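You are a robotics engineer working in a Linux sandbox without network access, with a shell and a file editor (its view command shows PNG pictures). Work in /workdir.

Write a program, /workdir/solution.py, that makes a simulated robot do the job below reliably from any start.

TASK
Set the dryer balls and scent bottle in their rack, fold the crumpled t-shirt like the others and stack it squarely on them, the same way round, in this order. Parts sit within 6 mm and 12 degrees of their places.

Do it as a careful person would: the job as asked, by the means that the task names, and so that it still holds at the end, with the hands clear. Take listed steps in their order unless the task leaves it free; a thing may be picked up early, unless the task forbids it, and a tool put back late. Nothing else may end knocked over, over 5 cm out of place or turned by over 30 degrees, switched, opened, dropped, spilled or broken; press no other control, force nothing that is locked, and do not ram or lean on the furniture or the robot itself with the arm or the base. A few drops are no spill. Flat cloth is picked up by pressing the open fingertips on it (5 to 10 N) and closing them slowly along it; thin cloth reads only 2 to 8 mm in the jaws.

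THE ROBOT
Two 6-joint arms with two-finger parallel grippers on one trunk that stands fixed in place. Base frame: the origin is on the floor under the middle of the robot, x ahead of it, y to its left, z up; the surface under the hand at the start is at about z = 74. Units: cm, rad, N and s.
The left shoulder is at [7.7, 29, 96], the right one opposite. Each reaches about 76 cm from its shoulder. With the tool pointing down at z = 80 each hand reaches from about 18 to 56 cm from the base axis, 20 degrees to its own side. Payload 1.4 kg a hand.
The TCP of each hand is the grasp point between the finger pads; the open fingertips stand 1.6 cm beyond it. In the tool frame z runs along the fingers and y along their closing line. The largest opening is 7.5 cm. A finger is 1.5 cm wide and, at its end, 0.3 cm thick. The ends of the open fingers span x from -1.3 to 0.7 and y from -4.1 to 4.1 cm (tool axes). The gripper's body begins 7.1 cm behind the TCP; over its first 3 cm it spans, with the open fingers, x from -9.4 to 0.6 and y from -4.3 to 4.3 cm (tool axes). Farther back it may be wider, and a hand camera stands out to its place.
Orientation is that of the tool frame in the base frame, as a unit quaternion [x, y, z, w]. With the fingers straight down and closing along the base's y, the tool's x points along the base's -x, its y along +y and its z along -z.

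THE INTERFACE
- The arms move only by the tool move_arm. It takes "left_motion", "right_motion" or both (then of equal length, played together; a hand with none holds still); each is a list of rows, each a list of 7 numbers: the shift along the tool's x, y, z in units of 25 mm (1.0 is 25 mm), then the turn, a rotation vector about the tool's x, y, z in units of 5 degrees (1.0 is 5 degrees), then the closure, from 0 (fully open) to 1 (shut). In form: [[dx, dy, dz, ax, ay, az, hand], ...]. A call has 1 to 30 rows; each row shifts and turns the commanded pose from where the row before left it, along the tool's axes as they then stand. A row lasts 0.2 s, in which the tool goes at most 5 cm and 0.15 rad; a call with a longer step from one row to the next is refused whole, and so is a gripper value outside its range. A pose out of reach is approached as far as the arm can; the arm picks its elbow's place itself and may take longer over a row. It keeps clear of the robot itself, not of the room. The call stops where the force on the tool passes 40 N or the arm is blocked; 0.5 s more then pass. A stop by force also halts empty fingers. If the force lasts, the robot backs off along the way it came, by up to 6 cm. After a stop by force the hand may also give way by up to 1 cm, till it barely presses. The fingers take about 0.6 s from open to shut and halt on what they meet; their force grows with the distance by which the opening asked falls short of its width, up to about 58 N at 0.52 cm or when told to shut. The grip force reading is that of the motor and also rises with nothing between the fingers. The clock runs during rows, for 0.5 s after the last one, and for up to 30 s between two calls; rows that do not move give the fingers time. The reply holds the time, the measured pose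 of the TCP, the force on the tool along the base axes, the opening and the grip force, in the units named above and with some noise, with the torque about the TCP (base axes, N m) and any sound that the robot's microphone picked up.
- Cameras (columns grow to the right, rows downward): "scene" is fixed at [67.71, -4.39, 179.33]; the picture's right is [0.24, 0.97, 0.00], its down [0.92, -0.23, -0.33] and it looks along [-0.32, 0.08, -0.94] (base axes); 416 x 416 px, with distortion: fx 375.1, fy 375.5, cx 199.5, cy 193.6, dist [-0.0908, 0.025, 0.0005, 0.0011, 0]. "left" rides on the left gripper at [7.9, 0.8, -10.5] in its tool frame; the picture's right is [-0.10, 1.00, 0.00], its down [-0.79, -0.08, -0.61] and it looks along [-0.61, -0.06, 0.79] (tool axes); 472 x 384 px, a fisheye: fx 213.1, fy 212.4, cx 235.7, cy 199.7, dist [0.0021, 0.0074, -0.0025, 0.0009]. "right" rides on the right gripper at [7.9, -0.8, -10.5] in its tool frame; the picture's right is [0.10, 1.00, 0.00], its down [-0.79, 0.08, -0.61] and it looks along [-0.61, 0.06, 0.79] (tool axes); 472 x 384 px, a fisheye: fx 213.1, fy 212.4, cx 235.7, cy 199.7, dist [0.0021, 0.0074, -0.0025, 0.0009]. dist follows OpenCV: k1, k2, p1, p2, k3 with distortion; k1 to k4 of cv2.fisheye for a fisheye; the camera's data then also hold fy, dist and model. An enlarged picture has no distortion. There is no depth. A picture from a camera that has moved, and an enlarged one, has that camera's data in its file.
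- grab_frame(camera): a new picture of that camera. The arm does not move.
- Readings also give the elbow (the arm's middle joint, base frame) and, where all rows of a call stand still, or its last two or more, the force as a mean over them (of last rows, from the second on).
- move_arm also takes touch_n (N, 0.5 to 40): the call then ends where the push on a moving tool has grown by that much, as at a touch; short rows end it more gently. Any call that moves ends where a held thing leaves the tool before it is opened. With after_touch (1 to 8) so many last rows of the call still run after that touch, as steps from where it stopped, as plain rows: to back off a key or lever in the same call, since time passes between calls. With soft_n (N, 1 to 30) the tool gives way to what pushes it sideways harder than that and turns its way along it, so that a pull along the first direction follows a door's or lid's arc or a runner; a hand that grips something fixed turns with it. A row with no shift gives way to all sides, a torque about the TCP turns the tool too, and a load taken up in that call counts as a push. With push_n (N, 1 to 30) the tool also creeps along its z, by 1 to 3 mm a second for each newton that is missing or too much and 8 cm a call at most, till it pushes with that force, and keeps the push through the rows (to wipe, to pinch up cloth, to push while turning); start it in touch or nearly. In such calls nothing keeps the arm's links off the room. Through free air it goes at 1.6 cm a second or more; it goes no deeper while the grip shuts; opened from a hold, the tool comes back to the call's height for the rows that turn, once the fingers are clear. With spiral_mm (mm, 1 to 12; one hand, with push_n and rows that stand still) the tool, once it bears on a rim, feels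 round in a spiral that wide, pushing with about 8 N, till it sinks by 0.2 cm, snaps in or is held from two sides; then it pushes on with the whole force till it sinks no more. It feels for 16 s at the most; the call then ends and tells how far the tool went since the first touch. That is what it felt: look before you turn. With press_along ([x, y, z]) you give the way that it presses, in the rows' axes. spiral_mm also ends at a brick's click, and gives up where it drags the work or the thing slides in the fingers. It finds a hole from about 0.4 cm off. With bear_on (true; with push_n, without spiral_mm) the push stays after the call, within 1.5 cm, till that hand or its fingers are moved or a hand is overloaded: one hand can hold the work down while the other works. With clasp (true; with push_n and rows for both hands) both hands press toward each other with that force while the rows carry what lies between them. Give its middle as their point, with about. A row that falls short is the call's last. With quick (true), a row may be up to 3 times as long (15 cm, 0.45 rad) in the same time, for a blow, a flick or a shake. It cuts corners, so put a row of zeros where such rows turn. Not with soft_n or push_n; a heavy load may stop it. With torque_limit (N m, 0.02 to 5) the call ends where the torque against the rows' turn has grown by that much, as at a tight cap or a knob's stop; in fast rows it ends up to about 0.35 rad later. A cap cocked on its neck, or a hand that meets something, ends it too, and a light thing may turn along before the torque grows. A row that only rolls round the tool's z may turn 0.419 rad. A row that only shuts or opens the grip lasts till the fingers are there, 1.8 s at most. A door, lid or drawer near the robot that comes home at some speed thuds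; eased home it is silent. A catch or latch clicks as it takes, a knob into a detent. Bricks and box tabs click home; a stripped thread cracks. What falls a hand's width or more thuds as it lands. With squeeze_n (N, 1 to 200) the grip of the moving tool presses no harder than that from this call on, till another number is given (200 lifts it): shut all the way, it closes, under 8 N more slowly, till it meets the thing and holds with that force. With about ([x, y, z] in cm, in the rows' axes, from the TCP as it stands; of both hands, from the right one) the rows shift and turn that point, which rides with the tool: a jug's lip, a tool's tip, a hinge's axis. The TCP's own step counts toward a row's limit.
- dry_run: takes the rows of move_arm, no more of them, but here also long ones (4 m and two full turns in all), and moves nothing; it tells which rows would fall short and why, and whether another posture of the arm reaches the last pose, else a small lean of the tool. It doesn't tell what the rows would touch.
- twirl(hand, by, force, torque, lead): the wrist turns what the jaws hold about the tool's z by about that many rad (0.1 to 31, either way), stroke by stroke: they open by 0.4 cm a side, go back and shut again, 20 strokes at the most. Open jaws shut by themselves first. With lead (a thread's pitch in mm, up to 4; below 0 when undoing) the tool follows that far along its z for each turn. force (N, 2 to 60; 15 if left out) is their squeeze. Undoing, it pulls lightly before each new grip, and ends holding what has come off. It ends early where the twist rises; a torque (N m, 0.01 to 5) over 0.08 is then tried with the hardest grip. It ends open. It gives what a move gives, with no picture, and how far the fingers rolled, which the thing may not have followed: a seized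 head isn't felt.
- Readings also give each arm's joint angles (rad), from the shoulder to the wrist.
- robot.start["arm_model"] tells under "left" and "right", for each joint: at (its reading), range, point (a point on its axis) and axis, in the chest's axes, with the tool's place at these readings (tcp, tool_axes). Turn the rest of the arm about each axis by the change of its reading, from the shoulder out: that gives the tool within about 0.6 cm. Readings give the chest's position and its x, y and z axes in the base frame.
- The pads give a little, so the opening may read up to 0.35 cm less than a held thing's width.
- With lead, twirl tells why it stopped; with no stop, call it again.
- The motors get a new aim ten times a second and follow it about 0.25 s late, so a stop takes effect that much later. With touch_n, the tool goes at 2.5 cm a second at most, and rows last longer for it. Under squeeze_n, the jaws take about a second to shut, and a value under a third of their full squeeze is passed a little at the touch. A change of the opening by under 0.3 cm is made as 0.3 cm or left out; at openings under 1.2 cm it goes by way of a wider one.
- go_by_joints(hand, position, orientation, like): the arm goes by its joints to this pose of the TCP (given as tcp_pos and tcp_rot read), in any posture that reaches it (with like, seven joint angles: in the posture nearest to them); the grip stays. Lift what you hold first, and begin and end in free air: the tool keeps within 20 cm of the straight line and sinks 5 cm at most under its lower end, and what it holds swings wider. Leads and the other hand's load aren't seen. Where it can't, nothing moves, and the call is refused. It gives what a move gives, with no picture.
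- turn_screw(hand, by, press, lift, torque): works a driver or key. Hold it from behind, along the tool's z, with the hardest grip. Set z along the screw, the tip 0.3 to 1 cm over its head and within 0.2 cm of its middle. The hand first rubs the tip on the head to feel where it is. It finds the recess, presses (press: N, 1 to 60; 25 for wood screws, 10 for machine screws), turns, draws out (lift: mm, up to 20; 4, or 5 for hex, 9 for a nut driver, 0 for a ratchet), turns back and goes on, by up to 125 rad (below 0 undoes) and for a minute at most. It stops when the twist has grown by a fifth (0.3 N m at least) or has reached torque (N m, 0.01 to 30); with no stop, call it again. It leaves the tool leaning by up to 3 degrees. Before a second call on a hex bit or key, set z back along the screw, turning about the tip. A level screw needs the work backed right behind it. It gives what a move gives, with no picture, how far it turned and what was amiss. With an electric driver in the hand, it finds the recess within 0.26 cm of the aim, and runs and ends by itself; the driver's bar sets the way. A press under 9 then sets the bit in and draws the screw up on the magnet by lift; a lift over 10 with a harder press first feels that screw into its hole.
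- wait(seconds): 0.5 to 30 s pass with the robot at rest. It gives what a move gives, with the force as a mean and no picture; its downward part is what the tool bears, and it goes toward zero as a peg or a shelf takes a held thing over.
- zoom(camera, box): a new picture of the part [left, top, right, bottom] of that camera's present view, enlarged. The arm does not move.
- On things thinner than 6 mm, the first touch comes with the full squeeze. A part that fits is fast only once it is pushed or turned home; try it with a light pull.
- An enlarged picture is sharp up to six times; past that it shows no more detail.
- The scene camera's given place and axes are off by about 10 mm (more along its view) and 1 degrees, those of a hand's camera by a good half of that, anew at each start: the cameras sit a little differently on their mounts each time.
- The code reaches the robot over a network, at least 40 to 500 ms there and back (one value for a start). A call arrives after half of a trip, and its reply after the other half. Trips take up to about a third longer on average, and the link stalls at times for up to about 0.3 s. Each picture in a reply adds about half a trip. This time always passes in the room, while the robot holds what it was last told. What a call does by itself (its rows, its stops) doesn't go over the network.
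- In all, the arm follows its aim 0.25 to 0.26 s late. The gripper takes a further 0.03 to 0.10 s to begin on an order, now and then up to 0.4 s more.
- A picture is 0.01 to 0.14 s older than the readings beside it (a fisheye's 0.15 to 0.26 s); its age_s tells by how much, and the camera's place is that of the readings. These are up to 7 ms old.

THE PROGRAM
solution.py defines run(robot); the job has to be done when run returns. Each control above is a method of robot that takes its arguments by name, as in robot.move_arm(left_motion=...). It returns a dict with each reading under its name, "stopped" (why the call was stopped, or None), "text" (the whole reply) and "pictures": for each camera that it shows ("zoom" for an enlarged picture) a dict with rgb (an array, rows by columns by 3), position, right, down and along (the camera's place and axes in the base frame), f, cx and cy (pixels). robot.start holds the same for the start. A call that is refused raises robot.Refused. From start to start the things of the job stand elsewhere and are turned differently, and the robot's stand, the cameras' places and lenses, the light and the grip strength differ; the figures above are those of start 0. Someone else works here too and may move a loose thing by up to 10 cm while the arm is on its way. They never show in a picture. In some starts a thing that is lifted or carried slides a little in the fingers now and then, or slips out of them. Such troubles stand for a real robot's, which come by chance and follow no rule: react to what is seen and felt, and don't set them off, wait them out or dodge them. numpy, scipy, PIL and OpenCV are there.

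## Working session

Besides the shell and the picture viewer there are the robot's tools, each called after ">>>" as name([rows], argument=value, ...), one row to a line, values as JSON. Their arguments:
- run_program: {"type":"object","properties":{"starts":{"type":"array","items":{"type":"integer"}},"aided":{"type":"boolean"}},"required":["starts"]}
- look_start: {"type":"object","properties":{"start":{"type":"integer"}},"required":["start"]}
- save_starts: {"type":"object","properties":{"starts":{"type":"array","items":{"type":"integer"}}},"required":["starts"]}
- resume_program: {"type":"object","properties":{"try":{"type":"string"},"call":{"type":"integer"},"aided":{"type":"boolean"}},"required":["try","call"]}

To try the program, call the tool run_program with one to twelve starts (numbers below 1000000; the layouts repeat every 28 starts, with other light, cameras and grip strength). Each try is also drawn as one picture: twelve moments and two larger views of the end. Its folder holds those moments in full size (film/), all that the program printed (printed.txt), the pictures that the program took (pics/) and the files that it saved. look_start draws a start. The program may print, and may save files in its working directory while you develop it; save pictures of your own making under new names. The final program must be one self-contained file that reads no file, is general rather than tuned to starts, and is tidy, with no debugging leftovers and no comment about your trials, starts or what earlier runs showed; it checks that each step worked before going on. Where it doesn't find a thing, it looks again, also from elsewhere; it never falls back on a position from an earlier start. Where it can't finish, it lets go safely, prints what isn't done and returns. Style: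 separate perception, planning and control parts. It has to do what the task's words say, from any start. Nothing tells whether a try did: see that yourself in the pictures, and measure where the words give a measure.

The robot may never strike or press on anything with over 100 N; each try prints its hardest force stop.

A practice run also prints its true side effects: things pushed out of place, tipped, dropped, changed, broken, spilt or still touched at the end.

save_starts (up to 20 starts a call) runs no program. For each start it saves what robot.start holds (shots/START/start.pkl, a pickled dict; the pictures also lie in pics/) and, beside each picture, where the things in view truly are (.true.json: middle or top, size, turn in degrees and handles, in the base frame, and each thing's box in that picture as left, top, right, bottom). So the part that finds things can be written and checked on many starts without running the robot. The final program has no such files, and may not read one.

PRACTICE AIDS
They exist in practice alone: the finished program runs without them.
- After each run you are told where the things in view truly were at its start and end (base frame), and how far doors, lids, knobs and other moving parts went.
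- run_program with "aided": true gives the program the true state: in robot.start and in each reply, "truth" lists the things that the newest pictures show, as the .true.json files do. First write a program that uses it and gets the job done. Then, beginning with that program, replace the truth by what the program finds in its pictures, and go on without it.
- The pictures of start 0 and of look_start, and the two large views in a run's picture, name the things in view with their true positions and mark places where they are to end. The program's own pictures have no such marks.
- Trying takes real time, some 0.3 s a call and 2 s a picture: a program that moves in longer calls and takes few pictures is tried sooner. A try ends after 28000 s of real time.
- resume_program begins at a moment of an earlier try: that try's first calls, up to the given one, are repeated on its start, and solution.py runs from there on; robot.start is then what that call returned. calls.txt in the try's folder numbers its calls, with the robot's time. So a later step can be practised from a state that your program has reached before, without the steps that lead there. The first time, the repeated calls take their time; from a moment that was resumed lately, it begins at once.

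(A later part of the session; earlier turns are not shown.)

```bash
cd /workdir && cat src/h_fold.py
```

```text
CLOTH_FORCE, CLOTH_THICKNESS = 40.0, 0.1
HEM_WIDTH, SHOULDER_WIDTH, FOLDED_LENGTH = 16.8, 17.6, 22.3
HEAP_AREA, HEAP_DIRECTIONS = 450.0, (125.0, 192.0)


class ClothHands:
    """Pinches cloth that the scene camera has shown, carries it and lets it go."""

    def __init__(self, place):
        self.place, self.arms, self.eyes = place, place.arms, place.eyes
        self.offsets, self.held, self.caution = {hand: [] for hand in SIDE}, {}, 1.0

    def offset(self, hand, point):
        """By how much the arm's readings differ from the scene camera's view near a point, as learned at the pinches."""
        known = self.offsets[hand] + [(point + (60.0, 0.0, 0.0), np.zeros(3))]
        weights = [0.7 ** (len(known) - k) / (length((point - spot)[:2]) + 2.0) ** 3 for k, (spot, _) in enumerate(known)]
        return np.average([offset for _, offset in known], axis=0, weights=weights)

    def plan(self, options, waypoints):
        """The score, the pinches and the paths of the best carry that the robot allows."""
        plans = plan_carries(options, waypoints, self.place.obstacles())
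        for margin, (score, pinches, paths) in itertools.product((self.caution + 1.0, self.caution), plans):
            read = {hand: [shifted(pose, self.offset(hand, pose.pos)) for pose in with_hops(hand, path)] for hand, path in paths.items()}
            if len(pinches) == 1 or self.arms.keep_apart(read, margin):
                if len(pinches) == 2: log('   gap %.1f margin %.1f' % (min(map(arm_gap, *read.values())), margin))  #D
                return score, pinches, paths
        return -math.inf, None, None

    def plan_alone(self, options, waypoints):
        """The pinch of the hand that follows the waypoints better."""
        return max((self.plan({hand: options[hand]}, {hand: waypoints}) for hand in options), key=first)[1]

    def sight(self, hand, shirt, spot):
        """Where a spot of the shirt lies in the arm's readings, told by the shirt's rim in the picture from above."""
        view, guess = self.eyes.hand(hand), self.offset(hand, spot) * (1, 1, 0)
        rim = shirt.rim[length(shirt.rim - spot[:2]) < 18.0]
        seen, turn, match = register(view, at(rim, CLOTH_Z) + guess, shirt.outward(rim), spot + guess,
                                     np.array([1.3, 1.3, 0.8, 0.06, 0.06, 0.05]), 0.5)
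        tip = view.tool.pos + view.tool.rot @ FINGERTIP
        log('   sight', hand, spot[:2], 'guess', guess, 'offset', tip + (seen - tip) @ turn - spot, '%.2f' % match)  #D
        if match < 0.55:
            raise Trouble("the shirt does not lie where it did")
        return tip + (seen - tip) @ turn

    def rehearse(self, shirt, paths, spots):
        """Takes the empty hands to where a carry will end, to learn how their readings differ there, and back."""
        above = {hand: raised(path[0], SAFE_Z - path[0].pos[2]) for hand, path in paths.items()}
        self.arms.travel(above)
        self.arms.move({hand: [raised(path[-1], 3.0)] for hand, path in paths.items()})
        for hand, spot in spots.items():
            with contextlib.suppress(Trouble):
                self.offsets[hand].append((spot, self.sight(hand, shirt, spot) - spot))
        self.arms.move({hand: [pose] for hand, pose in above.items()})

    def miss(self, hand, shirt, pinch):
        """The way along the table from the fingertips, which bear on it, to the spot that they are to pinch."""
        view = self.eyes.hand(hand)
        tip = view.tool.pos + view.tool.rot @ fingertip(pinch.pose.rot)
        distances = length(shirt.rim - pinch.spot[:2])
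        rim = shirt.rim[distances < distances.min() + 5.0]
        seen, _, match = register(view, tip + at(rim - pinch.spot[:2], 0.3), shirt.outward(rim), tip,
                                  np.array([0.9, 0.9, 0.15, 0.04, 0.04, 0.05]), 1.0)
        log('   miss', hand, seen - tip, '%.2f' % match, 'z %.1f' % tip[2])  #D
        return (seen - tip) * (1, 1, 0) * (match > 0.5)

    def tip(self, hand, pinch):
        pose = self.arms.pose(hand)
        return pose.pos + pose.rot @ fingertip(pinch.pose.rot)

    def touch(self, shirt, pinches, aims):
        """Brings the fingertips down on their spots. Mends the aims, which are in the arms' readings, where they miss."""
        arms, hands = self.arms, list(aims)
        for last_try in (False, False, True):
            above = {hand: arms.pose(hand).pos - self.tip(hand, pinches[hand]) + aims[hand] + 2.0 * UP for hand in hands}
            arms.shift({hand: above[hand] - arms.pose(hand).pos for hand in hands})
            arms.settle(above, 0.35, 2, (1, 1, 0))
            arms.press(hands, 2.0)
            for hand in hands[:]:
                miss, tip, spot = self.miss(hand, shirt, pinches[hand]), self.tip(hand, pinches[hand]), pinches[hand].spot
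                self.offsets[hand].append((spot, tip + miss - 0.4 * UP - spot))
                aims[hand] = at(aims[hand] + miss, min(tip[2], aims[hand][2] + 0.5))
                if length(miss) < 0.8 or last_try:
                    hands.remove(hand)
            if not hands:
                return
            self.hover(hands)

    def hover(self, hands):
        self.arms.shift({hand: (4.3 + self.arms.lag(hand)) * UP for hand in hands})

    def pinch(self, shirt, pinches, opening=3.5):
        arms = self.arms
        if not pinches:
            raise Trouble("the hands cannot reach the shirt")
        arms.park([hand for hand in SIDE if hand not in pinches])
        arms.plan_opening(pinches, opening)
        log('  pinch', {h: (p.spot[:2], int(p.yaw), p.tilt, round(float(p.score), 1)) for h, p in pinches.items()})  #D
        arms.travel({hand: shifted(pinch.pose, self.offset(hand, pinch.spot) + 4.0 * UP) for hand, pinch in pinches.items()})
        aims = {hand: self.sight(hand, shirt, pinch.spot) for hand, pinch in pinches.items()}
        self.held = dict(pinches)
        for wider in (0.5, 1.2, None):
            self.touch(shirt, pinches, aims)
            arms.shut(aims, CLOTH_FORCE)
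            log('   shut', [arms.opening(h) for h in aims])  #D
            aims = {hand: aim for hand, aim in aims.items() if arms.opening(hand) < CLOTH_THICKNESS}
            if not aims or not wider:
                break
            self.hover(aims)
            arms.set_opening(aims, opening + wider)
        self.check()

    def check(self):
        for hand in self.held:
            if self.arms.opening(hand) < CLOTH_THICKNESS:
                raise Trouble(f"the {hand} hand holds no cloth")

    def carry(self, waypoints, step=3.0, settle=False):
        paths = {}
        for hand, pinch in self.held.items():
            ahead = [Waypoint(point + self.offset(hand, point), turn, lean) for point, turn, lean in waypoints[hand]]
            paths[hand] = follow(hand, pinch, ahead, np.zeros((0, 4)), NEEDED_EASINGS)[0]
            if paths[hand] is None:
                raise Trouble(f"the {hand} arm cannot carry the shirt there")
        self.arms.move(paths, step)
        if settle:
            self.arms.settle({hand: path[-1].pos for hand, path in paths.items()}, 0.45, 1, (1, 1, 0))
        log('   carried', {h: (self.arms.pose(h).pos - p[-1].pos, self.arms.opening(h)) for h, p in paths.items()})  #D
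        self.check()

    def release(self, onward=(0.0, 0.0), opening=2.7):
        """Lets go and rises; moving onward meanwhile lays the pinched edge down."""
        hands, self.held = list(self.held), {}
        if hands:
            self.arms.set_opening(hands, opening)
            self.arms.shift({hand: at(onward, 5.0) for hand in hands})

    def put_down(self, spot):
        """Ends a carry that went wrong: brings the cloth down near a free spot if it hangs high, and lets go."""
        if self.arms.unsure == set(SIDE):
            self.caution = min(self.caution + 1.0, 3.2)
        middle = np.mean([self.arms.aim[hand].pos for hand in self.held] or [np.zeros(3)], axis=0)
        try:
            if middle[2] > 90.0:
                self.arms.shift({hand: at(spot, 85.0) - middle for hand in self.held})
        except Trouble as trouble:
            print(f"Putting the shirt down: {trouble}.")
        try:
            self.release()
        except Trouble as trouble:
            print(f"Letting the shirt go: {trouble}.")


class Folding:
    """Spreads the shirt, folds it and stacks it on the pile."""

    def __init__(self, place):
        self.place, self.arms, self.eyes, self.hands = place, place.arms, place.eyes, ClothHands(place)
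        self.site = self.frame = None
        self.chance = np.random.default_rng(0)

    def run(self):
        place = self.place
        place.cloth = np.zeros((0, 2))
        place.find_pile()
        self.site = Site(place.table, place.rack, place.pile, self.eyes.scene())
        self.spread(True)
        self.fold_sides()
        self.attempt("Folding the shirt in half", self.fold_in_half)
        self.attempt("Stacking the shirt", self.stack)
        return []

    def recover(self, name, trouble):
        print(f"{name}: {trouble}.")
        self.hands.put_down(self.site.middle)

    def attempt(self, name, step, *arguments):
        for _ in range(3):
            try:
                return step(*arguments)
            except Trouble as trouble:
                self.recover(name, trouble)
        raise Trouble(name.lower() + " did not work")

    def edge_options(self, hand, shirt, near, inside, slack=20):
        """The pinches that take the shirt's rim near a place, so far inside it."""
        rim = shirt.nearest(near)
        outward = shirt.outward(rim)
        return pinch_options(hand, at(rim - inside * outward, TABLE_Z), angle_of(outward), slack, self.place.obstacles())

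    # Spreading

    def spread(self, heaped):
        """Lays the shirt out flat and face down, with the collar toward the robot."""
        doubt = 0.0
        for count in range(20):
            mark('spread', self)  #D
            try:
                shirt = self.place.look_at_shirt()
                collar, body, misfit = find_neck(shirt)
                if collar and not shirt.face_up:
                    self.frame = body_frame(shirt, collar)
                    if self.site.suits(self.frame) and lies_flat(shirt, self.frame, 0.9 + 0.06 * count):
                        return
                known = collar if collar and misfit + doubt < 0.36 else body if doubt < 0.2 else None
                doubt += 0.07
                if known and self.lay_by_shoulders(shirt, known):
                    continue
                doubt = 0.0
                if heaped and count < 3 and shirt.area < HEAP_AREA:
                    self.open_heap(shirt)
                elif not any(self.shake_out(shirt, pair) for pair in corner_pairs(shirt, body, self.chance)):
                    self.fetch(shirt)
            except Trouble as trouble:
                self.recover("Spreading the shirt", trouble)
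        raise Trouble("the shirt could not be spread out")

    def open_heap(self, shirt):
        """Shakes a heap out by its corners on the near side. If the hands cannot take both, draws the left one out first."""
        corners = shirt.corners()
        pair = corners[[(corners @ unit(direction)).argmax() for direction in HEAP_DIRECTIONS]]
        if not self.shake_out(shirt, pair) and not any(self.tug(shirt, pair[0], 8.0 * unit(way)) for way in (100, 130, 70)):
            raise Trouble("the hands cannot reach the heap")

    def fetch(self, shirt):
        """Drags a shirt that two hands cannot take toward the middle of the free table."""
        way = self.site.middle - shirt.centre + self.chance.normal(0.0, 3.0, 2)
        corners = sorted(shirt.corners(), key=lambda corner: -corner @ way)
        if not any(self.tug(shirt, corner, way * (1.0 + 6.0 / length(way))) for corner in corners):
            raise Trouble("the hands cannot reach the shirt")

    def tug(self, shirt, corner, way):
        """Draws a corner along the table with either hand. Gives whether the arms can do so."""
        waypoints = [Waypoint(at(corner + share * way, TABLE_Z + 2.0), 0.0, None) for share in (0.1, 0.5, 1.0)]
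        pinches = self.hands.plan_alone({hand: self.edge_options(hand, shirt, corner, 0.9, 50) for hand in SIDE}, waypoints)
        if pinches:
            log('  tug', way)  #D
            self.hands.pinch(shirt, pinches, 3.0)
            self.hands.carry({hand: waypoints for hand in pinches})
            self.hands.release(way / length(way), 3.0)
        return bool(pinches)

    def plan_lay(self, options, goals, lay, width=None):
        """The pinches and the goal of the first lay that the arms can make."""
        if all(options.values()):
            start, apart = bar_frame({hand: options[hand][0].spot for hand in SIDE})
            for goal in goals * int(abs(wrap(start.heading)) < 115):
                stations = hoist_stations(start, goal, lay) + lay_stations(goal, lay)
                widths = [apart] * len(HOIST) + [max(apart, width or apart)] * len(lay)
                waypoints = {hand: [bar_waypoints([station], wide, start.heading)[hand][0] for station, wide in zip(stations, widths)]
                             for hand in SIDE}
                pinches = self.hands.plan(options, waypoints)[1]
                if pinches:
                    return pinches, goal
        return None, None

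    def shake_out(self, shirt, pair):
        """Lifts the shirt by two corners, draws them apart and lays it down away from the robot. Gives whether the arms can do so."""
        hands = self.hands
        options = {hand: self.edge_options(hand, shirt, corner, 0.9, 50) for hand, corner in zip(SIDE, pair)}
        pinches, goal = self.plan_lay(options, self.site.for_shaking[:2], LAY_AWAY, SHAKE_WIDTH)
        if pinches is None:
            return False
        hands.pinch(shirt, pinches, 3.0)
        start, width = bar_frame({hand: pinch.spot for hand, pinch in pinches.items()})
        hoist = hoist_stations(start, goal, LAY_AWAY)
        hands.carry(bar_waypoints(hoist, width, start.heading), 4.0)
        while width < SHAKE_WIDTH:
            before, step = self.span(), min(7.0, SHAKE_WIDTH - width)
            hands.carry(bar_waypoints(hoist[-1:], width + step, start.heading))
            if self.span() - before < step - 2.2:
                width = self.span() - 1.0
                log('   taut at', width)  #D
                break
            width += step
        hands.carry(bar_waypoints(lay_stations(goal, LAY_AWAY), width, start.heading), 4.0)
        hands.release(opening=3.0)
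        return True

    def span(self):
        return length(self.arms.pose("left").pos - self.arms.pose("right").pos)

    def lay_by_shoulders(self, shirt, collar):
        """Lifts the shirt by its shoulders and lays it down toward the robot, which leaves it face down.

        Gives whether the arms can do so."""
        hands, face = self.hands, -1.0 if shirt.face_up else 1.0
        options = {hand: self.edge_options(hand, shirt, collar.world((3.4, face * side * SHOULDER_GRIP)), 0.5, 30)
                   for hand, side in SIDE.items()}
        pinches, goal = self.plan_lay(options, self.site.for_folding, LAY_TOWARD)
        if pinches is None:
            return False
        hands.pinch(shirt, pinches)
        start, width = bar_frame({hand: pinch.spot for hand, pinch in pinches.items()})
        hands.carry(bar_waypoints(hoist_stations(start, goal, LAY_TOWARD), width + 0.3, start.heading), 4.0)
        hands.carry(bar_waypoints(lay_stations(goal, LAY_TOWARD), width + 0.3, start.heading))
        hands.release(-3.0 * unit(goal.heading), 3.0)
        return True

    # Folding

    def look(self):
        shirt = self.place.look_at_shirt()
        self.frame = follow_neck(shirt, self.frame)
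        log('strip', self.frame.origin, *np.array([shirt.sides(self.frame, a) for a in (5, 11, 17, 23, 29, 35, 41)]).T, ts())  #D
        return shirt

    def fold_flap(self, shirt, grip, side, width, stations, lift, drop):
        """Turns the cloth at a place over, so that the shirt gets this width at the stations along its axis.

        The hand stops short, and goes on by what the scene camera shows of the crease. Gives whether a hand can do so."""
        frame, hands = self.frame, self.hands
        other = np.mean([abs(shirt.sides(frame, ahead)[int(side < 0)]) for ahead in stations])
        crease = side * (width / 2 + np.clip(width / 2 - other, -0.7, 0.7) * (other < width / 2 + 2.5))
        held = np.array([grip[0], 2 * crease - grip[1] + 1.5 * side])
        waypoints = flap_waypoints(frame.world(grip), frame.world(held), lift, drop)
        height = waypoints[-1].point[2]
        options = {hand: pinch_options(hand, at(frame.world(grip), TABLE_Z), frame.heading + 90 * side, 30, self.place.obstacles())
                   for hand in SIDE}
        pinches = hands.plan_alone(options, waypoints + [Waypoint(at(frame.world(held - (0.0, 3.0 * side)), height), 0.0, None)])
        if pinches is None:
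            return False
        hands.pinch(shirt, pinches)
        for _ in range(4):
            hands.carry({hand: waypoints for hand in pinches}, 2.0, settle=True)
            view = self.eyes.zoom(frame.world((np.mean(stations), crease)), 16.0)
            points = find_crease(view, frame, stations, side)
            log('   crease %.1f' % crease, 'held', held, points[:, 0].astype(int), points[:, 1])  #D
            pull = crease_pull(points, held, crease) if len(points) else np.array([0.0, 2 * crease - grip[1] - held[1]])
            if abs(pull[0]) < 1.2 and pull[1] * side > -0.6:
                break
            held = np.clip(held + pull, (grip[0] - 5.0, -9.0), (grip[0] + 3.0, 9.0))
            waypoints = [Waypoint(at(frame.world(held), height), 0.0, None)]
        hands.release(-1.0 * side * frame.axes[1])
        return True

    def fold_hem_corner(self, side):
        shirt = self.look()
        for ahead in shirt.end(self.frame, side * 12.0) - np.array([5.0 + 2.0 * (side < 0), 7.5, 9.5]):
            grip = (ahead, shirt.sides(self.frame, ahead)[int(side > 0)] - side)
            if self.fold_flap(shirt, grip, side, HEM_WIDTH, ahead + np.arange(-3.0, 3.1, 1.5), 4.5, 1.2):
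                return
        raise Trouble("the hands cannot reach the hem")

    def fold_sleeve(self, side):
        shirt = self.look()
        rim = self.frame.local(shirt.rim)
        outermost = rim[side * rim[:, 1] > (side * rim[:, 1]).max() - 1.0].mean(axis=0)
        if not self.fold_flap(shirt, outermost - (0.0, 0.6 * side), side, SHOULDER_WIDTH, np.arange(6.0, 21.0, 2.0), 7.0, 1.5):
            raise Trouble("the hands cannot reach the sleeve")

    def fold_sides(self):
        mark('sides', self)  #D
        for step, side in itertools.product((self.fold_hem_corner, self.fold_sleeve), (1, -1)):
            self.attempt("Folding a side in", step, side)

    def fold_in_half(self):
        """Lifts the neck, which draws the hem nearer, and lays it just beyond the hem."""
        mark('half', self)  #D
        hands, shirt = self.hands, self.look()
        frame = body_frame(shirt, self.frame)
        strip = np.mean([shirt.end(frame, across) for across in (-6.0, 0.0, 6.0)])
        backward = Frame(frame.origin, frame.heading + 180)
        spots = {hand: at(frame.world((0.5 - shirt.end(backward, -side * NECK_GRIP), side * NECK_GRIP)), TABLE_Z)
                 for hand, side in SIDE.items()}
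        options = {hand: pinch_options(hand, spots[hand], backward.heading - 10 * side, 20, self.place.obstacles())
                   for hand, side in SIDE.items()}
        waypoints = neck_waypoints(frame, NECK_LIFT + half_fold_stations(strip - 12.0))
        _, pinches, paths = hands.plan(options, waypoints)
        log('   half', frame.origin, '%.1f strip %.1f' % (frame.heading, strip), spots)  #D
        if pinches:
            hands.rehearse(shirt, paths, {hand: at(waypoints[hand][-1].point, TABLE_Z) for hand in SIDE})
        hands.pinch(shirt, pinches)
        hands.carry(neck_waypoints(frame, NECK_LIFT))
        middle = frame.world((22.0, 0.0))
        lying = find_shirt(self.eyes.zoom(middle, 24.0), middle, 26.0, self.place.pile)
        if lying is None:
            raise Trouble("the hem is not seen")
        hem = np.mean([lying.end(frame, across) for across in (-6.0, 0.0, 6.0)])
        aside = np.mean([lying.sides(frame, hem - back) for back in (3.0, 5.0, 7.0)])
        log('   hem %.1f aside %.1f' % (hem, aside), ts())  #D
        frame = Frame(frame.world((0.0, np.clip(aside, -2.0, 2.0))), frame.heading)
        beyond = np.clip(2 * FOLDED_LENGTH - strip - 3.0, 0.0, 2.5)
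        hands.carry(neck_waypoints(frame, half_fold_stations(hem + beyond)), settle=True)
        hands.release(2.0 * unit(frame.heading), 2.3)
        self.frame = Frame(frame.world((hem - 9.0, 0.0)), frame.heading)

    # Stacking

    def stack(self):
        mark('stack', self)  #D
        place, hands = self.place, self.hands
        place.look_at_pile(14.0)
        shirt = place.look_at_shirt()
        package, size = find_package(shirt, self.frame.heading)
        rim = package.local(shirt.rim)
        grip = rim[(rim @ (1.0, 1.0)).argmin()] + (1.5, 1.5)
        log('package', package.origin, '%.1f' % package.heading, 'size', size, 'fill %.2f' % (shirt.area / size.prod()), 'grip', grip, ts())  #D
        waypoints = {"right": square_drag(package, grip, place.pile)}
        options = pinch_options("right", at(package.world(grip), TABLE_Z), package.heading + angle_of(grip), 10, place.obstacles())
        self.eyes.zoom(place.pile.origin, 19.0)  #D
        hands.pinch(shirt, hands.plan({"right": options}, waypoints)[1], 4.5)
        hands.offsets["right"].append((at(place.pile.origin, TABLE_Z), np.zeros(3)))
        hands.carry(waypoints, settle=True)
        self.arms.shift({"right": -1.0 * UP})
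        self.eyes.zoom(place.pile.origin, 19.0); log('held', te())  #D
        hands.release(opening=3.7)
        mark('stacked', self)  #D
        self.arms.travel({"right": lookout("right", at(place.pile.origin, PILE_Z), 20.0)})
        self.eyes.hand("right")
        self.arms.park()
        self.eyes.zoom(place.pile.origin, 19.0); log('end', te())  #D
```

```bash
cd /workdir && cat src/e_plan_cloth.py src/b_see_cloth.py
```

```text
PINCH_TILTS = (0, 12, -12, 24, -24, 31, -31, 38, -38, 44)
PLANNED_EASINGS = easings(range(-20, 101, 4), (0, 12, 24), (0.0,))
NEEDED_EASINGS = easings(range(-20, 101, 4), (0, 12, 24, 36), (0.0, 1.5, -1.5, 3.0, -3.0, 5.0, -5.0))
DIP = 5.0
HANG_Z = 116.0
HOIST = ((84.0, 0.1, 0.03), (94.0, 0.45, 0.15), (104.0, 0.8, 0.3), (113.0, 1.0, 0.45), (HANG_Z, 1.0, 0.6), (HANG_Z, 1.0, 1.0))
LAY_AWAY = ((-35.0, 110.5, 0), (-20.0, 88.5, 0), (-8.0, 79.7, 0), (0.0, 77.8, 0))
LAY_TOWARD = ((43.5, 112.0, 0), (34.5, 100.0, 0), (24.0, 90.0, 20), (11.5, 80.0, 25), (3.0, 75.5, 25))
NECK_LIFT = [(2.3, 79.0, 0.0), (0.5, 86.0, 0.3), (-0.5, 93.0, 0.3)]
SHAKE_WIDTH, SHOULDER_GRIP, NECK_GRIP = 35.0, 11.5, 7.2
CORNER_GRIP, CORNER_PULL = np.array([-9.2, -7.4]), np.array([-0.6, -0.6])
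TRAIL, LAST_LEG = 9.0, 20.0

Pinch = namedtuple("Pinch", "score spot pose yaw tilt")
Waypoint = namedtuple("Waypoint", "point turn lean")


def fingertip(rot):
    """The point between the fingertips (tool axes) that meets the table first."""
    return FINGERTIP - (np.clip(5 * rot[2, 0], -1.0, 1.0), 0.0, 0.0)


def pinch_options(hand, spot, outward, slack, obstacles, dip=DIP):
    """The ways for a hand to pinch cloth at a spot, closing along the direction outward, give or take slack.

    The outer finger dips, so that it gets under the cloth's edge."""
    out, options = at(unit(bearing(hand, spot)), 0.0), []
    for side, turn, tilt in itertools.product((-90, 90), range(-slack, slack + 1, 10), PINCH_TILTS):
        yaw = outward + side + turn
        rot = attitude(yaw, tilt * unit(yaw) - dip * unit(outward + turn))
        pose = Pose(spot - rot @ fingertip(rot), rot)
        if all(reachable(hand, shifted(pose, shift)) for shift in (0.7 * out - 2 * UP, 4 * UP - out, 4 * UP)):
            room = min(clearance(pose, 4.0, obstacles), 1.0)
            ease = 0.00035 * tilt ** 2 + 0.06 * max(0, tilt - 38) + 0.0006 * turn ** 2 + 0.001 * abs(wrap(yaw - bearing(hand, spot)))
            options += [Pinch(room - ease, spot, pose, yaw, tilt)] * int(room > -1.0)
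    return options


def follow(hand, pinch, waypoints, obstacles, ways=PLANNED_EASINGS):
    """The poses that lead the pinched cloth through the waypoints, or None, and the mean strain of their easing.

    A waypoint without a lean keeps the tilt of the pinch; a lean that cannot be had is lessened."""
    found = []
    for point, turn, lean in waypoints:
        yaw = pinch.yaw + turn
        lean = pinch.tilt * unit(yaw) if lean is None else lean
        leans = [lean] + [0.5 * lean, 0.0 * lean] * bool(lean.any())
        poses = ((strain + 15.0 * k, pose) for k, lean in enumerate(leans)
                 for strain, pose in eased(hand, point, yaw, lean, fingertip(pinch.pose.rot), ways))
        found.append(next(((strain, pose) for strain, pose in poses
                           if reachable(hand, pose, 0.05) and clearance(pose, 0.0, obstacles) > 0.5), None))
        if found[-1] is None:
            return None, math.inf
    return list(map(last, found)), np.mean(list(map(first, found)))


def carries(hand, options, waypoints, obstacles):
    """Scores, pinches and paths for the best of a hand's pinches with which it can follow its waypoints."""
    found = []
    for pinch in sorted(options, key=first, reverse=True)[:70]:
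        poses, strain = follow(hand, pinch, waypoints, obstacles - (0.0, 0.0, 0.0, 1.0))
        if poses:
            found.append((pinch.score - 0.01 * strain, pinch, [pinch.pose] + poses))
    return found


def with_hops(hand, path):
    """A path that begins with each hand rising in its turn, as one does to pinch anew."""
    return [raised(path[0], 5.0 * (hand == rising)) for rising in SIDE] + path


def plan_carries(options, waypoints, obstacles, count=6):
    """The best choices of a pinch for each hand, as scores, pinches and paths. Two arms had better keep apart."""
    hands = list(options)
    found = [carries(hand, options[hand], waypoints[hand], obstacles) for hand in hands] if all(options.values()) else [[]]
    if not all(found):
        return []
    scores = sum(np.ix_(*(list(map(first, choices)) for choices in found)))
    if len(hands) == 2:
        a, b = (np.array([[np.column_stack(arm_balls(hand, pose)) for pose in with_hops(hand, path)] for _, _, path in choices])
                for hand, choices in zip(hands, found))
        gaps = np.array([(length(one[:, :, None, :3] - b[:, :, None, :, :3]) - one[:, :, None, 3] - b[:, :, None, :, 3])
                         .min(axis=(1, 2, 3)) for one in a])
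        scores = scores + 0.3 * np.minimum(gaps, 5.0) + 0.05 * np.minimum(gaps, 8.0)
    best = zip(*np.unravel_index(np.argsort(-scores, axis=None)[:3 * count:3], scores.shape))
    return [(scores[index], *({hand: choices[k][part] for hand, choices, k in zip(hands, found, index)} for part in (1, 2)))
            for index in best]


def bar_frame(spots):
    """The frame between two pinched spots, with the left hand's on its left, and their distance."""
    way = (spots["left"] - spots["right"])[:2]
    return Frame((spots["left"] + spots["right"]) / 2, angle_of(way) - 90), length(way)


def bar_waypoints(stations, width, heading):
    """Both hands' waypoints for stations of frame, height and lean, from pinches made with the bar at this heading."""
    return {hand: [Waypoint(at(frame.world((0.0, side * width / 2)), z), wrap(frame.heading - heading), lean * unit(frame.heading))
                   for frame, z, lean in stations] for hand, side in SIDE.items()}


def hoist_stations(start, goal, lay):
    """Stations that lift the bar from its start to where a lay into the goal frame begins."""
    way, turn = goal.world((lay[0][0], 0.0)) - start.origin, wrap(goal.heading - start.heading)
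    return [(Frame(start.origin + moved * way, start.heading + turned * turn), z, 0) for z, turned, moved in HOIST]


def lay_stations(goal, lay):
    return [(Frame(goal.world((ahead, 0.0)), goal.heading), z, lean) for ahead, z, lean in lay]


def corner_pairs(shirt, body, chance):
    """Pairs of corners for the left and the right hand to shake the shirt out by, the most promising first.

    A shirt whose body is known is best taken by the hem, so that it comes to lie face down, or else by one side."""
    pairs = []
    if body:
        face = -1.0 if shirt.face_up else 1.0
        sides = [[shirt.nearest(body.world((ahead, side * across))) for ahead, across in ((45.0, 18.0), (14.0, 26.0))]
                 for side in (face, -face)]
        pairs = [(sides[0][0], sides[1][0])] + [side[::order] for side in sides for order in (1, -1)]
    corners = sorted(shirt.corners(), key=lambda corner: angle_of(corner - shirt.centre))
    others = [(skip + chance.uniform(0.0, 1.2) + 0.02 * (corner + corners[k - skip])[0], corner, corners[k - skip])
              for skip in (1, 2) for k, corner in enumerate(corners) if skip < len(corners)]
    pairs += [sorted(pair, key=last, reverse=True) for _, *pair in sorted(others, key=first)]
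    return [pair for pair in pairs if 10.0 < length(pair[0] - pair[1]) < 42.0]


def flap_waypoints(start, end, lift, drop):
    """An arc that turns a flap over and ends by drop above the cloth."""
    lift = min(lift, 0.42 * length(end - start))
    return [Waypoint(at(start + (end - start) * (1 - math.cos(math.pi * share)) / 2,
                        TABLE_Z + 0.6 + lift * math.sin(math.pi * share) + drop * share), 0.0, None)
            for share in (0.2, 0.4, 0.6, 0.8, 1.0)]


def crease_pull(points, held, crease):
    """How to move the held edge of a flap so that its crease, now through the points, comes to lie at this distance from the axis."""
    middle = points.mean(axis=0)
    ahead, across = (points - middle).T
    slope = ahead @ across / (ahead @ ahead + 40.0)
    now = middle[1] + slope * (held[0] - middle[0])
    return np.clip(1.7 * np.array([slope * (held[1] - now), crease - now]), (-2.5, -3.5), (2.5, 3.5))


def neck_waypoints(frame, stations):
    """Both hands' waypoints at the neck, for stations of distance along the shirt, height and share of the wrist's turn."""
    return {hand: [Waypoint(at(frame.world((ahead, side * (NECK_GRIP - 0.2))), z), 10.0 * side * share, None)
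                   for ahead, z, share in stations] for hand, side in SIDE.items()}


def half_fold_stations(end):
    """The arc that carries the raised neck over the fold, down to so far along the shirt."""
    arc = [(end - 20.5 + 20.0 * math.sin(angle), 75.5 + 18.0 * math.cos(angle), 0.3 + 0.55 * math.sin(angle))
           for angle in np.radians([10, 30, 55, 75])]
    return arc + [(end, 76.0, 1.0)]


def drag_waypoints(package, grip, pile, direction):
    """A way that draws a folded shirt by a grip at its corner onto the pile. Its last leg comes from this direction of the pile's frame.

    The hand turns as the shirt trails behind it."""
    goal = grip + CORNER_PULL
    x, y = goal + LAST_LEG * unit(direction)
    points = [at(package.world(grip), TABLE_Z + 2.0)]
    x0, y0 = pile.local(points[0])
    way = [(np.interp(across, (y + 4.0, max(y0, 30.0)), (x + 1.0, x0)), across, z)
           for across, z in ((24.0, 77.5), (16.0, 83.0), (y + 4.0, 86.5)) if across < y0 - 3.0]
    way += [(x, y, 87.0), (*(goal + 0.45 * LAST_LEG * unit(direction)), 84.0), (*goal, 80.0)]
    points += [at(pile.world(point[:2]), point[2]) for point in way]
    start = trail = package.heading + angle_of(grip)
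    waypoints = [Waypoint(points[0], 0.0, np.zeros(2))]
        count = int(length(b - a) / 9.0) + 1
        for share in np.arange(1, count + 1) / count:
            for _ in range(10):
                trail += math.degrees(math.sin(math.radians(angle_of(b - a) - trail)) * length((b - a)[:2]) / (10 * count * TRAIL))
            waypoints.append(Waypoint(a + share * (b - a), trail - start, np.zeros(2)))
    return waypoints


def square_drag(package, grip, pile):
    """The way onto the pile at whose end the shirt lies square with it."""
    ways = [drag_waypoints(package, grip, pile, direction) for direction in range(15, 56)]
    log('   direction', 15 + np.argmin([abs(wrap(package.heading + way[-1].turn - pile.heading)) for way in ways]))  #D
    return min(ways, key=lambda way: abs(wrap(package.heading + way[-1].turn - pile.heading)))


class Site:
    """Chooses where on the table the shirt is laid: clear of the rack and the pile, in reach and in view."""

    def __init__(self, table, rack, pile, camera):
        self.table, self.rack, self.pile, self.camera = table, rack, pile, camera
        self.for_shaking, self.for_folding = self._best((46, 75), self._shaking_margins), self._best((20, 42), self._folding_margins)
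        self.middle = self.for_shaking[0].world((-14.0, 0.0))

    def suits(self, frame):
        """Whether a flat shirt can be folded where it lies."""
        grid = [(*f.origin, f.heading) for f in (frame, self.for_folding[0])]
        here, best = self._scores(np.array(grid), self._folding_margins)
        log('   suits %.1f %.1f' % (here, best))  #D
        return here > min(best, 0.0) - 3.5

    @staticmethod
    def _scores(grid, margins):
        """The softened least margin of each frame in a grid of x, y and heading."""
        c, s = (wave(np.radians(grid[:, 2:])) for wave in (np.cos, np.sin))

        def world(points):
            x, y = np.reshape(points, (-1, 2)).T
            return grid[:, None, :2] + np.stack([c * x - s * y, s * x + c * y], axis=-1)

        terms = np.array([term.min(axis=1) for term in margins(world)])
        return -1.5 * np.log(np.exp(-np.maximum(terms, -40) / 1.5).sum(axis=0)) - 0.015 * np.abs(grid[:, 2] - 5)

    def _best(self, x_range, margins):
        grid = np.moveaxis(np.mgrid[x_range[0]:x_range[1]:1.5, -48:20:1.5, -30:61:5], 0, -1).reshape(-1, 3)
        frames = []
        for index in np.argsort(-self._scores(grid, margins))[:600]:
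            if len(frames) < 5 and all(length((grid[index] - (*f.origin, f.heading)) * (1, 1, 0.3)) > 3.0 for f in frames):
                if not frames: log('   site', grid[index], self._scores(grid[index:index + 1], margins))  #D
                frames.append(Frame(grid[index, :2], grid[index, 2]))
        return frames

    def _room(self, points):
        return np.minimum(self.rack.distance(points, RACK_SIZE), self.pile.distance(points, PILE_SIZE)) - 1.0

    def _in_view(self, points):
        pixels = self.camera.pixels(at(points, TABLE_Z))
        return 0.3 * np.minimum(pixels, self.camera.lit.shape[::-1] - pixels).min(axis=-1) + 3.0

    def _shaking_margins(self, world):
        """For the frame in which a lay away from the robot ends."""
        cover = np.array([(x, y) for x in (-28, -19, -10, 0) for y in (-1, -0.5, 0, 0.5, 1)]) * (1, 21)
        cover[:5, 1] *= 0.55
        yield self._room(world(cover))
        yield self._in_view(world(cover))
        yield world([(-29, -8), (-29, 8)])[..., 0] - max(self.table.near + 1.0, 24.0)
        yield self.table.far - world(cover[-5:])[..., 0]
        for hand, side in SIDE.items():
            yield 67.5 - stretch(hand, world((0.0, side * SHAKE_WIDTH / 2)))
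            yield world((LAY_AWAY[0][0], side * SHAKE_WIDTH / 2))[..., 0] - 25.0

    def _folding_margins(self, world):
        """For the frame of the flat shirt."""
        cover = np.vstack([spaced(SHIRT_OUTLINE, 4.0)[0], list(itertools.product((12, 22, 32), (-8, 0, 8)))])
        yield self._room(world(cover))
        yield self._in_view(world(cover[::2]))
        yield world([(2.0, -NECK_GRIP), (2.0, NECK_GRIP)])[..., 0] - max(self.table.near + 1.5, 26.0)
        yield self.table.far - world(cover[::2])[..., 0]
        for side in (1, -1):
            flap = world([(38.0, 15.0 * side), (38.0, 0.0)])
            yield np.max([((65.5, 69.5) - stretch(hand, flap)).min(axis=1, keepdims=True) for hand in SIDE], axis=0)
        for hand, side in SIDE.items():
            yield 73.0 - stretch(hand, world((LAY_TOWARD[0][0], side * SHOULDER_GRIP)))
            yield 66.0 - stretch(hand, world([(31.0, side * NECK_GRIP), (2.0, side * NECK_GRIP)]))
def mirrored(half):
    """A symmetric line, from its half on the side of +y, which begins in the middle."""
    half = np.array(half, float)
    return np.vstack([half[:0:-1] * (1, -1), half])


def spaced(corners, step):
    """Points at even steps along the line through the corners, and the normals to their right."""
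    run = np.append(0.0, np.cumsum(length(np.diff(corners, axis=0))))
    places = np.linspace(0.0, run[-1], int(run[-1] / step) + 1)
    points = np.column_stack([np.interp(places, run, values) for values in corners.T])
    ahead = np.gradient(points, axis=0)
    return points, ahead[:, ::-1] * (1, -1) / length(ahead)[:, None]


# The flat shirt's frame has its origin between the tips of the collar and heads toward the hem.
SHIRT_LENGTH, BODY_HALF = 42.5, 15.3
SHOULDER_LINE = mirrored([(1.3, 0.0), (0.9, 3.2), (0.0, 5.2), (1.1, 6.3), (2.3, 8.9), (4.6, 14.0)])
NECK_LINE = mirrored([(1.3, 0.0), (0.9, 3.2), (0.0, 5.2), (1.1, 6.3), (1.9, 8.0)])
SHIRT_OUTLINE = mirrored([(0.0, 0.0), (0.0, 5.2), (4.6, 14.0), (13.0, 23.0), (19.0, 20.0), (19.0, 16.0), (42.5, 15.3), (42.5, 0.0)])

# A folded shirt's frame has its origin in the middle and heads toward the collar.
FOLDED_OUTLINE = mirrored([(10.2, 0.0), (10.5, 3.0), (11.3, 5.0), (10.1, 6.1), (9.0, 9.0), (0.0, 9.2), (-10.0, 8.6),
                           (-10.7, 5.0), (-11.0, 0.0)])
DUCK = np.array([-4.1, 0.0])
DUCK_OUTLINE = np.array([(-5.1, 0.0) + 3.35 * unit(a) for a in range(50, 311, 20)] +
                        [(-0.9, -0.2) + 2.1 * unit(a) for a in range(-45, 101, 29)])
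CLOTH_Z = TABLE_Z + 0.4


def cleaned(likeness):
    return ndimage.binary_opening(cv2.GaussianBlur(np.float32(likeness), (0, 0), 0.8) > 0.5, np.ones((3, 3)))


def cloth_mask(plan):
    return cleaned(np.maximum(plan.teal(), plan.yellow()))


def depth_map(plan, mask):
    """How deep each cell lies within the mask, or outside it; an unseen cell takes after the nearest seen one."""
    mask = mask[tuple(ndimage.distance_transform_edt(~plan.seen, return_distances=False, return_indices=True))]
    depth = np.where(mask, ndimage.distance_transform_edt(mask) - 0.5, 0.5 - ndimage.distance_transform_edt(~mask))
    return cv2.GaussianBlur(np.float32(depth * plan.step), (0, 0), 0.8)


class Silhouette:
    """A piece of cloth as seen from above."""

    def __init__(self, plan, mask):
        self.plan, self.mask, self.depths = plan, mask, depth_map(plan, mask)
        self.centre, self.area = plan.xy[mask].mean(axis=0), mask.sum() * plan.step ** 2
        contour = max(cv2.findContours(np.uint8(mask), cv2.RETR_EXTERNAL, cv2.CHAIN_APPROX_NONE)[0], key=len)
        self.rim = plan.place(contour[::2, 0, ::-1])
        self.rim += self.depth(self.rim)[:, None] * self.outward(self.rim)
        self.whole = (plan.read(ndimage.binary_erosion(plan.seen, iterations=3), self.rim) < 0.5).sum() < 6
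        self.face_up = (plan.yellow() * mask).sum() * plan.step ** 2 > 4.0

    def depth(self, xy):
        return self.plan.read(self.depths, xy)

    def outward(self, xy, reach=1.2):
        ring = np.array([unit(a) for a in range(0, 360, 30)])
        way = -self.depth(np.asarray(xy)[..., None, :] + reach * ring) @ ring
        return way / np.maximum(length(way), 1e-6)[..., None]

    def nearest(self, xy):
        return self.rim[length(self.rim - xy).argmin()]

    def corners(self):
        """The places where the rim juts out."""
        jut = 0.5 - self.plan.ring_mean(self.mask, 0.0, 3.0)[0]
        return np.array(self.plan.peaks(jut * (self.mask & (self.depths < self.plan.step)), 0.09, 4.0))

    def sides(self, frame, ahead):
        """Where the rim lies to the right and to the left of a frame's axis, so far along it."""
        local = frame.local(self.rim)
        miss = np.abs(local[:, 0] - ahead)
        across = local[miss < max(0.7, miss.min() + 0.1), 1]
        return np.array([across.min(), across.max()])

    def end(self, frame, across):
        """How far the cloth reaches along a frame's axis, so far to the left of it."""
        return self.sides(Frame(frame.origin, frame.heading + 90), across)[0] * -1


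def find_shirt(view, centre, half, pile):
    """The silhouette of the largest piece of cloth beside the pile, or None."""
    plan = Plan(view, centre, half, CLOTH_Z, 0.25)
    rays = at(plan.xy, CLOTH_Z) - view.position
    from_pile = np.min([pile.distance(view.position + rays * (z - view.position[2]) / rays[..., 2:], PILE_SIZE)
                        for z in (TABLE_Z, PILE_Z)], axis=0)
    for gap in (-99.0, 0.5, 1.5, 3.0):
        labels, count = ndimage.label(cloth_mask(plan) & plan.seen & (from_pile > gap))
        areas = np.bincount(labels[from_pile > 3.0], minlength=count + 1)[1:] * plan.step ** 2
        if count == 0 or areas.max() < 80.0:
            return None
        mask = ndimage.binary_fill_holes(labels == 1 + areas.argmax())
        if (mask & (from_pile < max(gap, -3.0) + 0.5)).sum() * plan.step ** 2 < 6.0:
            break
    return Silhouette(plan, mask)


def snap_frame(shirt, frame, points):
    """The frame near a guess that brings a model's points onto the rim, and by how much they miss it."""
    def misses(change):
        return shirt.depth(Frame(frame.origin + change[:2], frame.heading + change[2]).world(points))

    fit = least_squares(misses, np.zeros(3), loss="soft_l1", f_scale=0.3, x_scale=(1, 1, 4), diff_step=None)
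    return Frame(frame.origin + fit.x[:2], frame.heading + fit.x[2]), np.abs(fit.fun)


def find_collar(shirt):
    """The shirt's frame, told by the collar and the shoulders, and their mean misfit."""
    line = spaced(SHOULDER_LINE, 0.6)[0]
    weights = np.where(np.abs(line[:, 1]) < 7.0, 2.5, 1.0)
    chest = np.moveaxis(np.mgrid[6:13:3, -6:7:3], 0, -1).reshape(-1, 2)
    nape, guesses = SHOULDER_LINE[len(SHOULDER_LINE) // 2], []
    for heading in range(0, 360, 4):
        turned = Frame((0, 0), heading)
        misses = np.minimum(np.abs(shirt.depth(shirt.rim[:, None] + turned.world(line - nape))), 1.5)
        bare = (shirt.depth(shirt.rim[:, None] + turned.world(chest - nape)) < 0).mean(axis=1)
        costs = np.average(misses, axis=1, weights=weights) + bare
        guesses.append((costs.min(), Frame(shirt.rim[costs.argmin()] - turned.world(nape), heading)))
    fits = [snap_frame(shirt, frame, line) for _, frame in sorted(guesses, key=first)[:6]]
    return min(((frame, np.average(np.minimum(misses, 1.5), weights=weights)) for frame, misses in fits), key=last)


def find_body(shirt):
    """The frame of a shirt that lies roughly open, told by its whole outline, and the mean misfit. Its ends may be tucked in."""
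    fits = []
    for heading, tucked in itertools.product(range(0, 360, 15), (0.0, 4.0)):
        end = SHIRT_LENGTH - tucked
        line = np.vstack([spaced(SHOULDER_LINE, 1.0)[0], spaced(mirrored([(end, 0.0), (end, BODY_HALF), (21.0, BODY_HALF)]), 1.5)[0]])
        frame, misses = snap_frame(shirt, Frame(shirt.centre - end / 2 * unit(heading), heading), line)
        sleeves = shirt.depth(frame.world([(12.0, -BODY_HALF - 2.0), (12.0, BODY_HALF + 2.0)]))
        fits.append((frame, np.minimum(misses, 3.0).mean() + 0.02 * tucked - 0.1 * np.clip(sleeves, -2.0, 0.0).sum()))
    return min(fits, key=last)


def find_neck(shirt):
    """The shirt's frame as the collar tells it and as the body does, each None where it is doubtful, and the collar's misfit."""
    (collar, misfit), (body, body_misfit) = find_collar(shirt), find_body(shirt)
    log('shirt', shirt.centre, 'area %.0f collar' % shirt.area, collar.origin, '%.0f %.2f body' % (collar.heading, misfit), body.origin, '%.0f %.2f' % (body.heading, body_misfit), shirt.face_up, ts())  #D
    body = body if body_misfit < 0.9 else None
    if shirt.area < 700.0 or misfit > 0.36 or body and misfit > 0.2 and length(collar.origin - body.origin) > 5.0:
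        collar = None
    return collar, body, misfit


def body_frame(shirt, collar):
    """The shirt's frame, its axis set through the middle of the body."""
    stations = np.arange(25.0, 38.0, 3.0)
    middles = [shirt.sides(collar, ahead).mean() for ahead in stations]
    slope, start = np.polyfit(np.append(stations, [0.0] * 3), np.append(middles, [0.0] * 3), 1)
    return Frame(collar.world((0.0, start)), collar.heading + math.degrees(math.atan(slope)))


def lies_flat(shirt, frame, leeway):
    """Whether the body lies spread out, with both corners of the hem."""
    hem = np.array([shirt.end(frame, across) for across in (-12.5, -6.0, 0.0, 6.0, 12.5)])
    sides = np.abs([shirt.sides(frame, ahead) for ahead in (25.0, 30.0, 35.0, hem.min() - 2.0)])
    log('   flat? hem', hem, 'sides', sides.ravel(), 'area %.0f' % shirt.area)  #D
    return max(np.ptp(hem) / 3.0, np.abs(hem - SHIRT_LENGTH - 1.0).max() / 2.7, np.abs(sides - BODY_HALF).max() / 2.2) < leeway


def follow_neck(shirt, frame):
    """The frame of a shirt whose neck may have shifted a little, while its hem has stayed."""
    neck, misses = snap_frame(shirt, frame, spaced(NECK_LINE, 0.6)[0])
    if misses.mean() > 0.45 or length(neck.origin - frame.origin) > 4.0:
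        return frame
    return Frame(neck.origin, angle_of(frame.world((SHIRT_LENGTH - 3.0, 0.0)) - neck.origin))


def find_crease(view, frame, stations, side):
    """The points (in the frame) where the cloth ends on one side, at those stations along the axis that are in view."""
    plan = Plan(view, frame.world((np.mean(stations), 11.0 * side)), np.ptp(stations) / 2 + 9.0, CLOTH_Z, 0.2)
    depths, clear, points = depth_map(plan, cloth_mask(plan)), ndimage.binary_erosion(plan.seen, iterations=3), []
    for ahead in stations:
        line = np.array([(ahead, side * across) for across in np.arange(16.0, 5.0, -0.05)])
        edge = (plan.read(depths, frame.world(line)) > 0).argmax()
        if edge > 0 and plan.read(clear, frame.world(line[edge])) > 0.5:
            points.append(line[edge])
    return np.reshape(points, (-1, 2))


def find_package(shirt, heading):
    """The frame and the size of the least rectangle round a folded shirt that heads roughly this way."""
    frames = [Frame(shirt.centre, heading + turn) for turn in np.arange(-20.0, 20.1, 0.5)]
    frame = min(frames, key=lambda frame: np.ptp(np.percentile(frame.local(shirt.rim), (3, 97), axis=0), axis=0).prod())
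    ends = np.percentile(frame.local(shirt.rim), (1, 99), axis=0)
    return Frame(frame.world(ends.mean(axis=0)), frame.heading), np.ptp(ends, axis=0)


def register(view, points, normals, pivot, spread, bulk=0.0):
    """Fits a rim of teal cloth to the picture, by a shift and a turn (rad) about the pivot of the given spread.

    Cloth that stands up by bulk may hide the rim on its far side. Gives where the pivot truly is, the turn
    as a matrix, and the share of the visible rim that fits."""
    level = points[:, 2].mean()
    plan = Plan(view, points[:, :2].mean(axis=0), np.ptp(points[:, :2], axis=0) / 2 + 9.0, level, 0.2)
    depths, clear = depth_map(plan, cleaned(plan.teal())), ndimage.binary_erosion(plan.seen, iterations=2)
    rays = points - view.position
    slopes = (rays[:, :2] * normals).sum(axis=1) / -rays[:, 2]
    doubt = 0.2 + 0.35 * np.abs(slopes) + bulk * np.maximum(slopes, 0.0) + 0.012 * length(points - pivot)

    def traces(change):
        rays = pivot + change[:3] + (points - pivot) @ turn_about(change[3:]).T - view.position
        return (view.position + rays * (level - view.position[2]) / np.minimum(rays[:, 2:], -0.5))[:, :2]

    def misses(change, seen):
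        return np.append(plan.read(depths, traces(change * spread)) * seen / doubt, 1.5 * change)

    def cost(change):
        places = traces(change * spread)
        miss = np.minimum(np.abs(plan.read(depths, places)) / (doubt + 0.4), 2.0)
        return np.where(plan.read(clear, places) > 0.5, miss, 0.8).mean() + 0.02 * change @ change

    change = min((np.array([x, y, 0, 0, 0, 0]) for x, y in itertools.product(np.linspace(-2.4, 2.4, 13), repeat=2)), key=cost)
    for softness in (2.0, 1.0, 1.0):
        seen = plan.read(clear, traces(change * spread)) > 0.5
        fit = least_squares(misses, change, args=(seen,), loss="cauchy", f_scale=softness, diff_step=None)
        change = fit.x
    share = (np.abs(fit.fun[:-6]) < 1.5)[seen].sum() / max(seen.sum(), 15)
    return pivot + (change * spread)[:3], turn_about((change * spread)[3:]), share


def find_duck(view, centre, half, z):
    """The frame of the folded shirt whose top lies at the height z, told by its print and its outline, and the match."""
    plan = Plan(view, centre, np.add(half, 14.0), z, 0.4)
    teal, yellow = (np.where(plan.seen, values, 0.5) for values in (plan.teal(), plan.yellow()))
    rim, outward = spaced(FOLDED_OUTLINE, 2.0)
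    terms = ((teal, rim - 2.0 * outward, 1.0), (teal, rim + 3.5 * outward, -1.0), (yellow, [(-6.5, 0), (-4, 0), (-0.8, 0)], 0.5))
    ducks = plan.peaks(plan.ring_mean(yellow, 0.0, 2.0)[0] * plan.ring_mean(teal, 5.0, 6.0)[0] * plan.seen, 0.35, 8.0)[:4]
    frames = [Frame(duck - Frame((0, 0), heading).world(DUCK + (back, 0)), heading)
              for duck in ducks for heading in range(0, 360, 4) for back in (-1.0, 0.5)]
    fits = [(frame, sum(weight * plan.read(values, frame.world(spots)).mean() for values, spots, weight in terms) / 1.5)
            for frame in frames]
    return max(fits, key=last, default=(None, 0.0))


def fit_pile(view, pile, spot, spread):
    """Where the view shows a spot on the pile's top, the turn that levels the view, and the match."""
    rim, outward = spaced(FOLDED_OUTLINE, 1.0)
    rim, outward = pile.world(rim), outward @ pile.axes
    faces_camera = ((view.position[:2] - rim) * outward).sum(axis=1) > 0
    duck = pile.world(DUCK_OUTLINE)
    points = np.vstack([at(rim, np.where(faces_camera, TABLE_Z + 0.6, PILE_Z - 0.6)), at(duck, PILE_Z)])
    inward = pile.world(DUCK) - duck
    return register(view, points, np.vstack([outward, 0.1 * inward]), at(pile.world(spot), PILE_Z), spread)
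```

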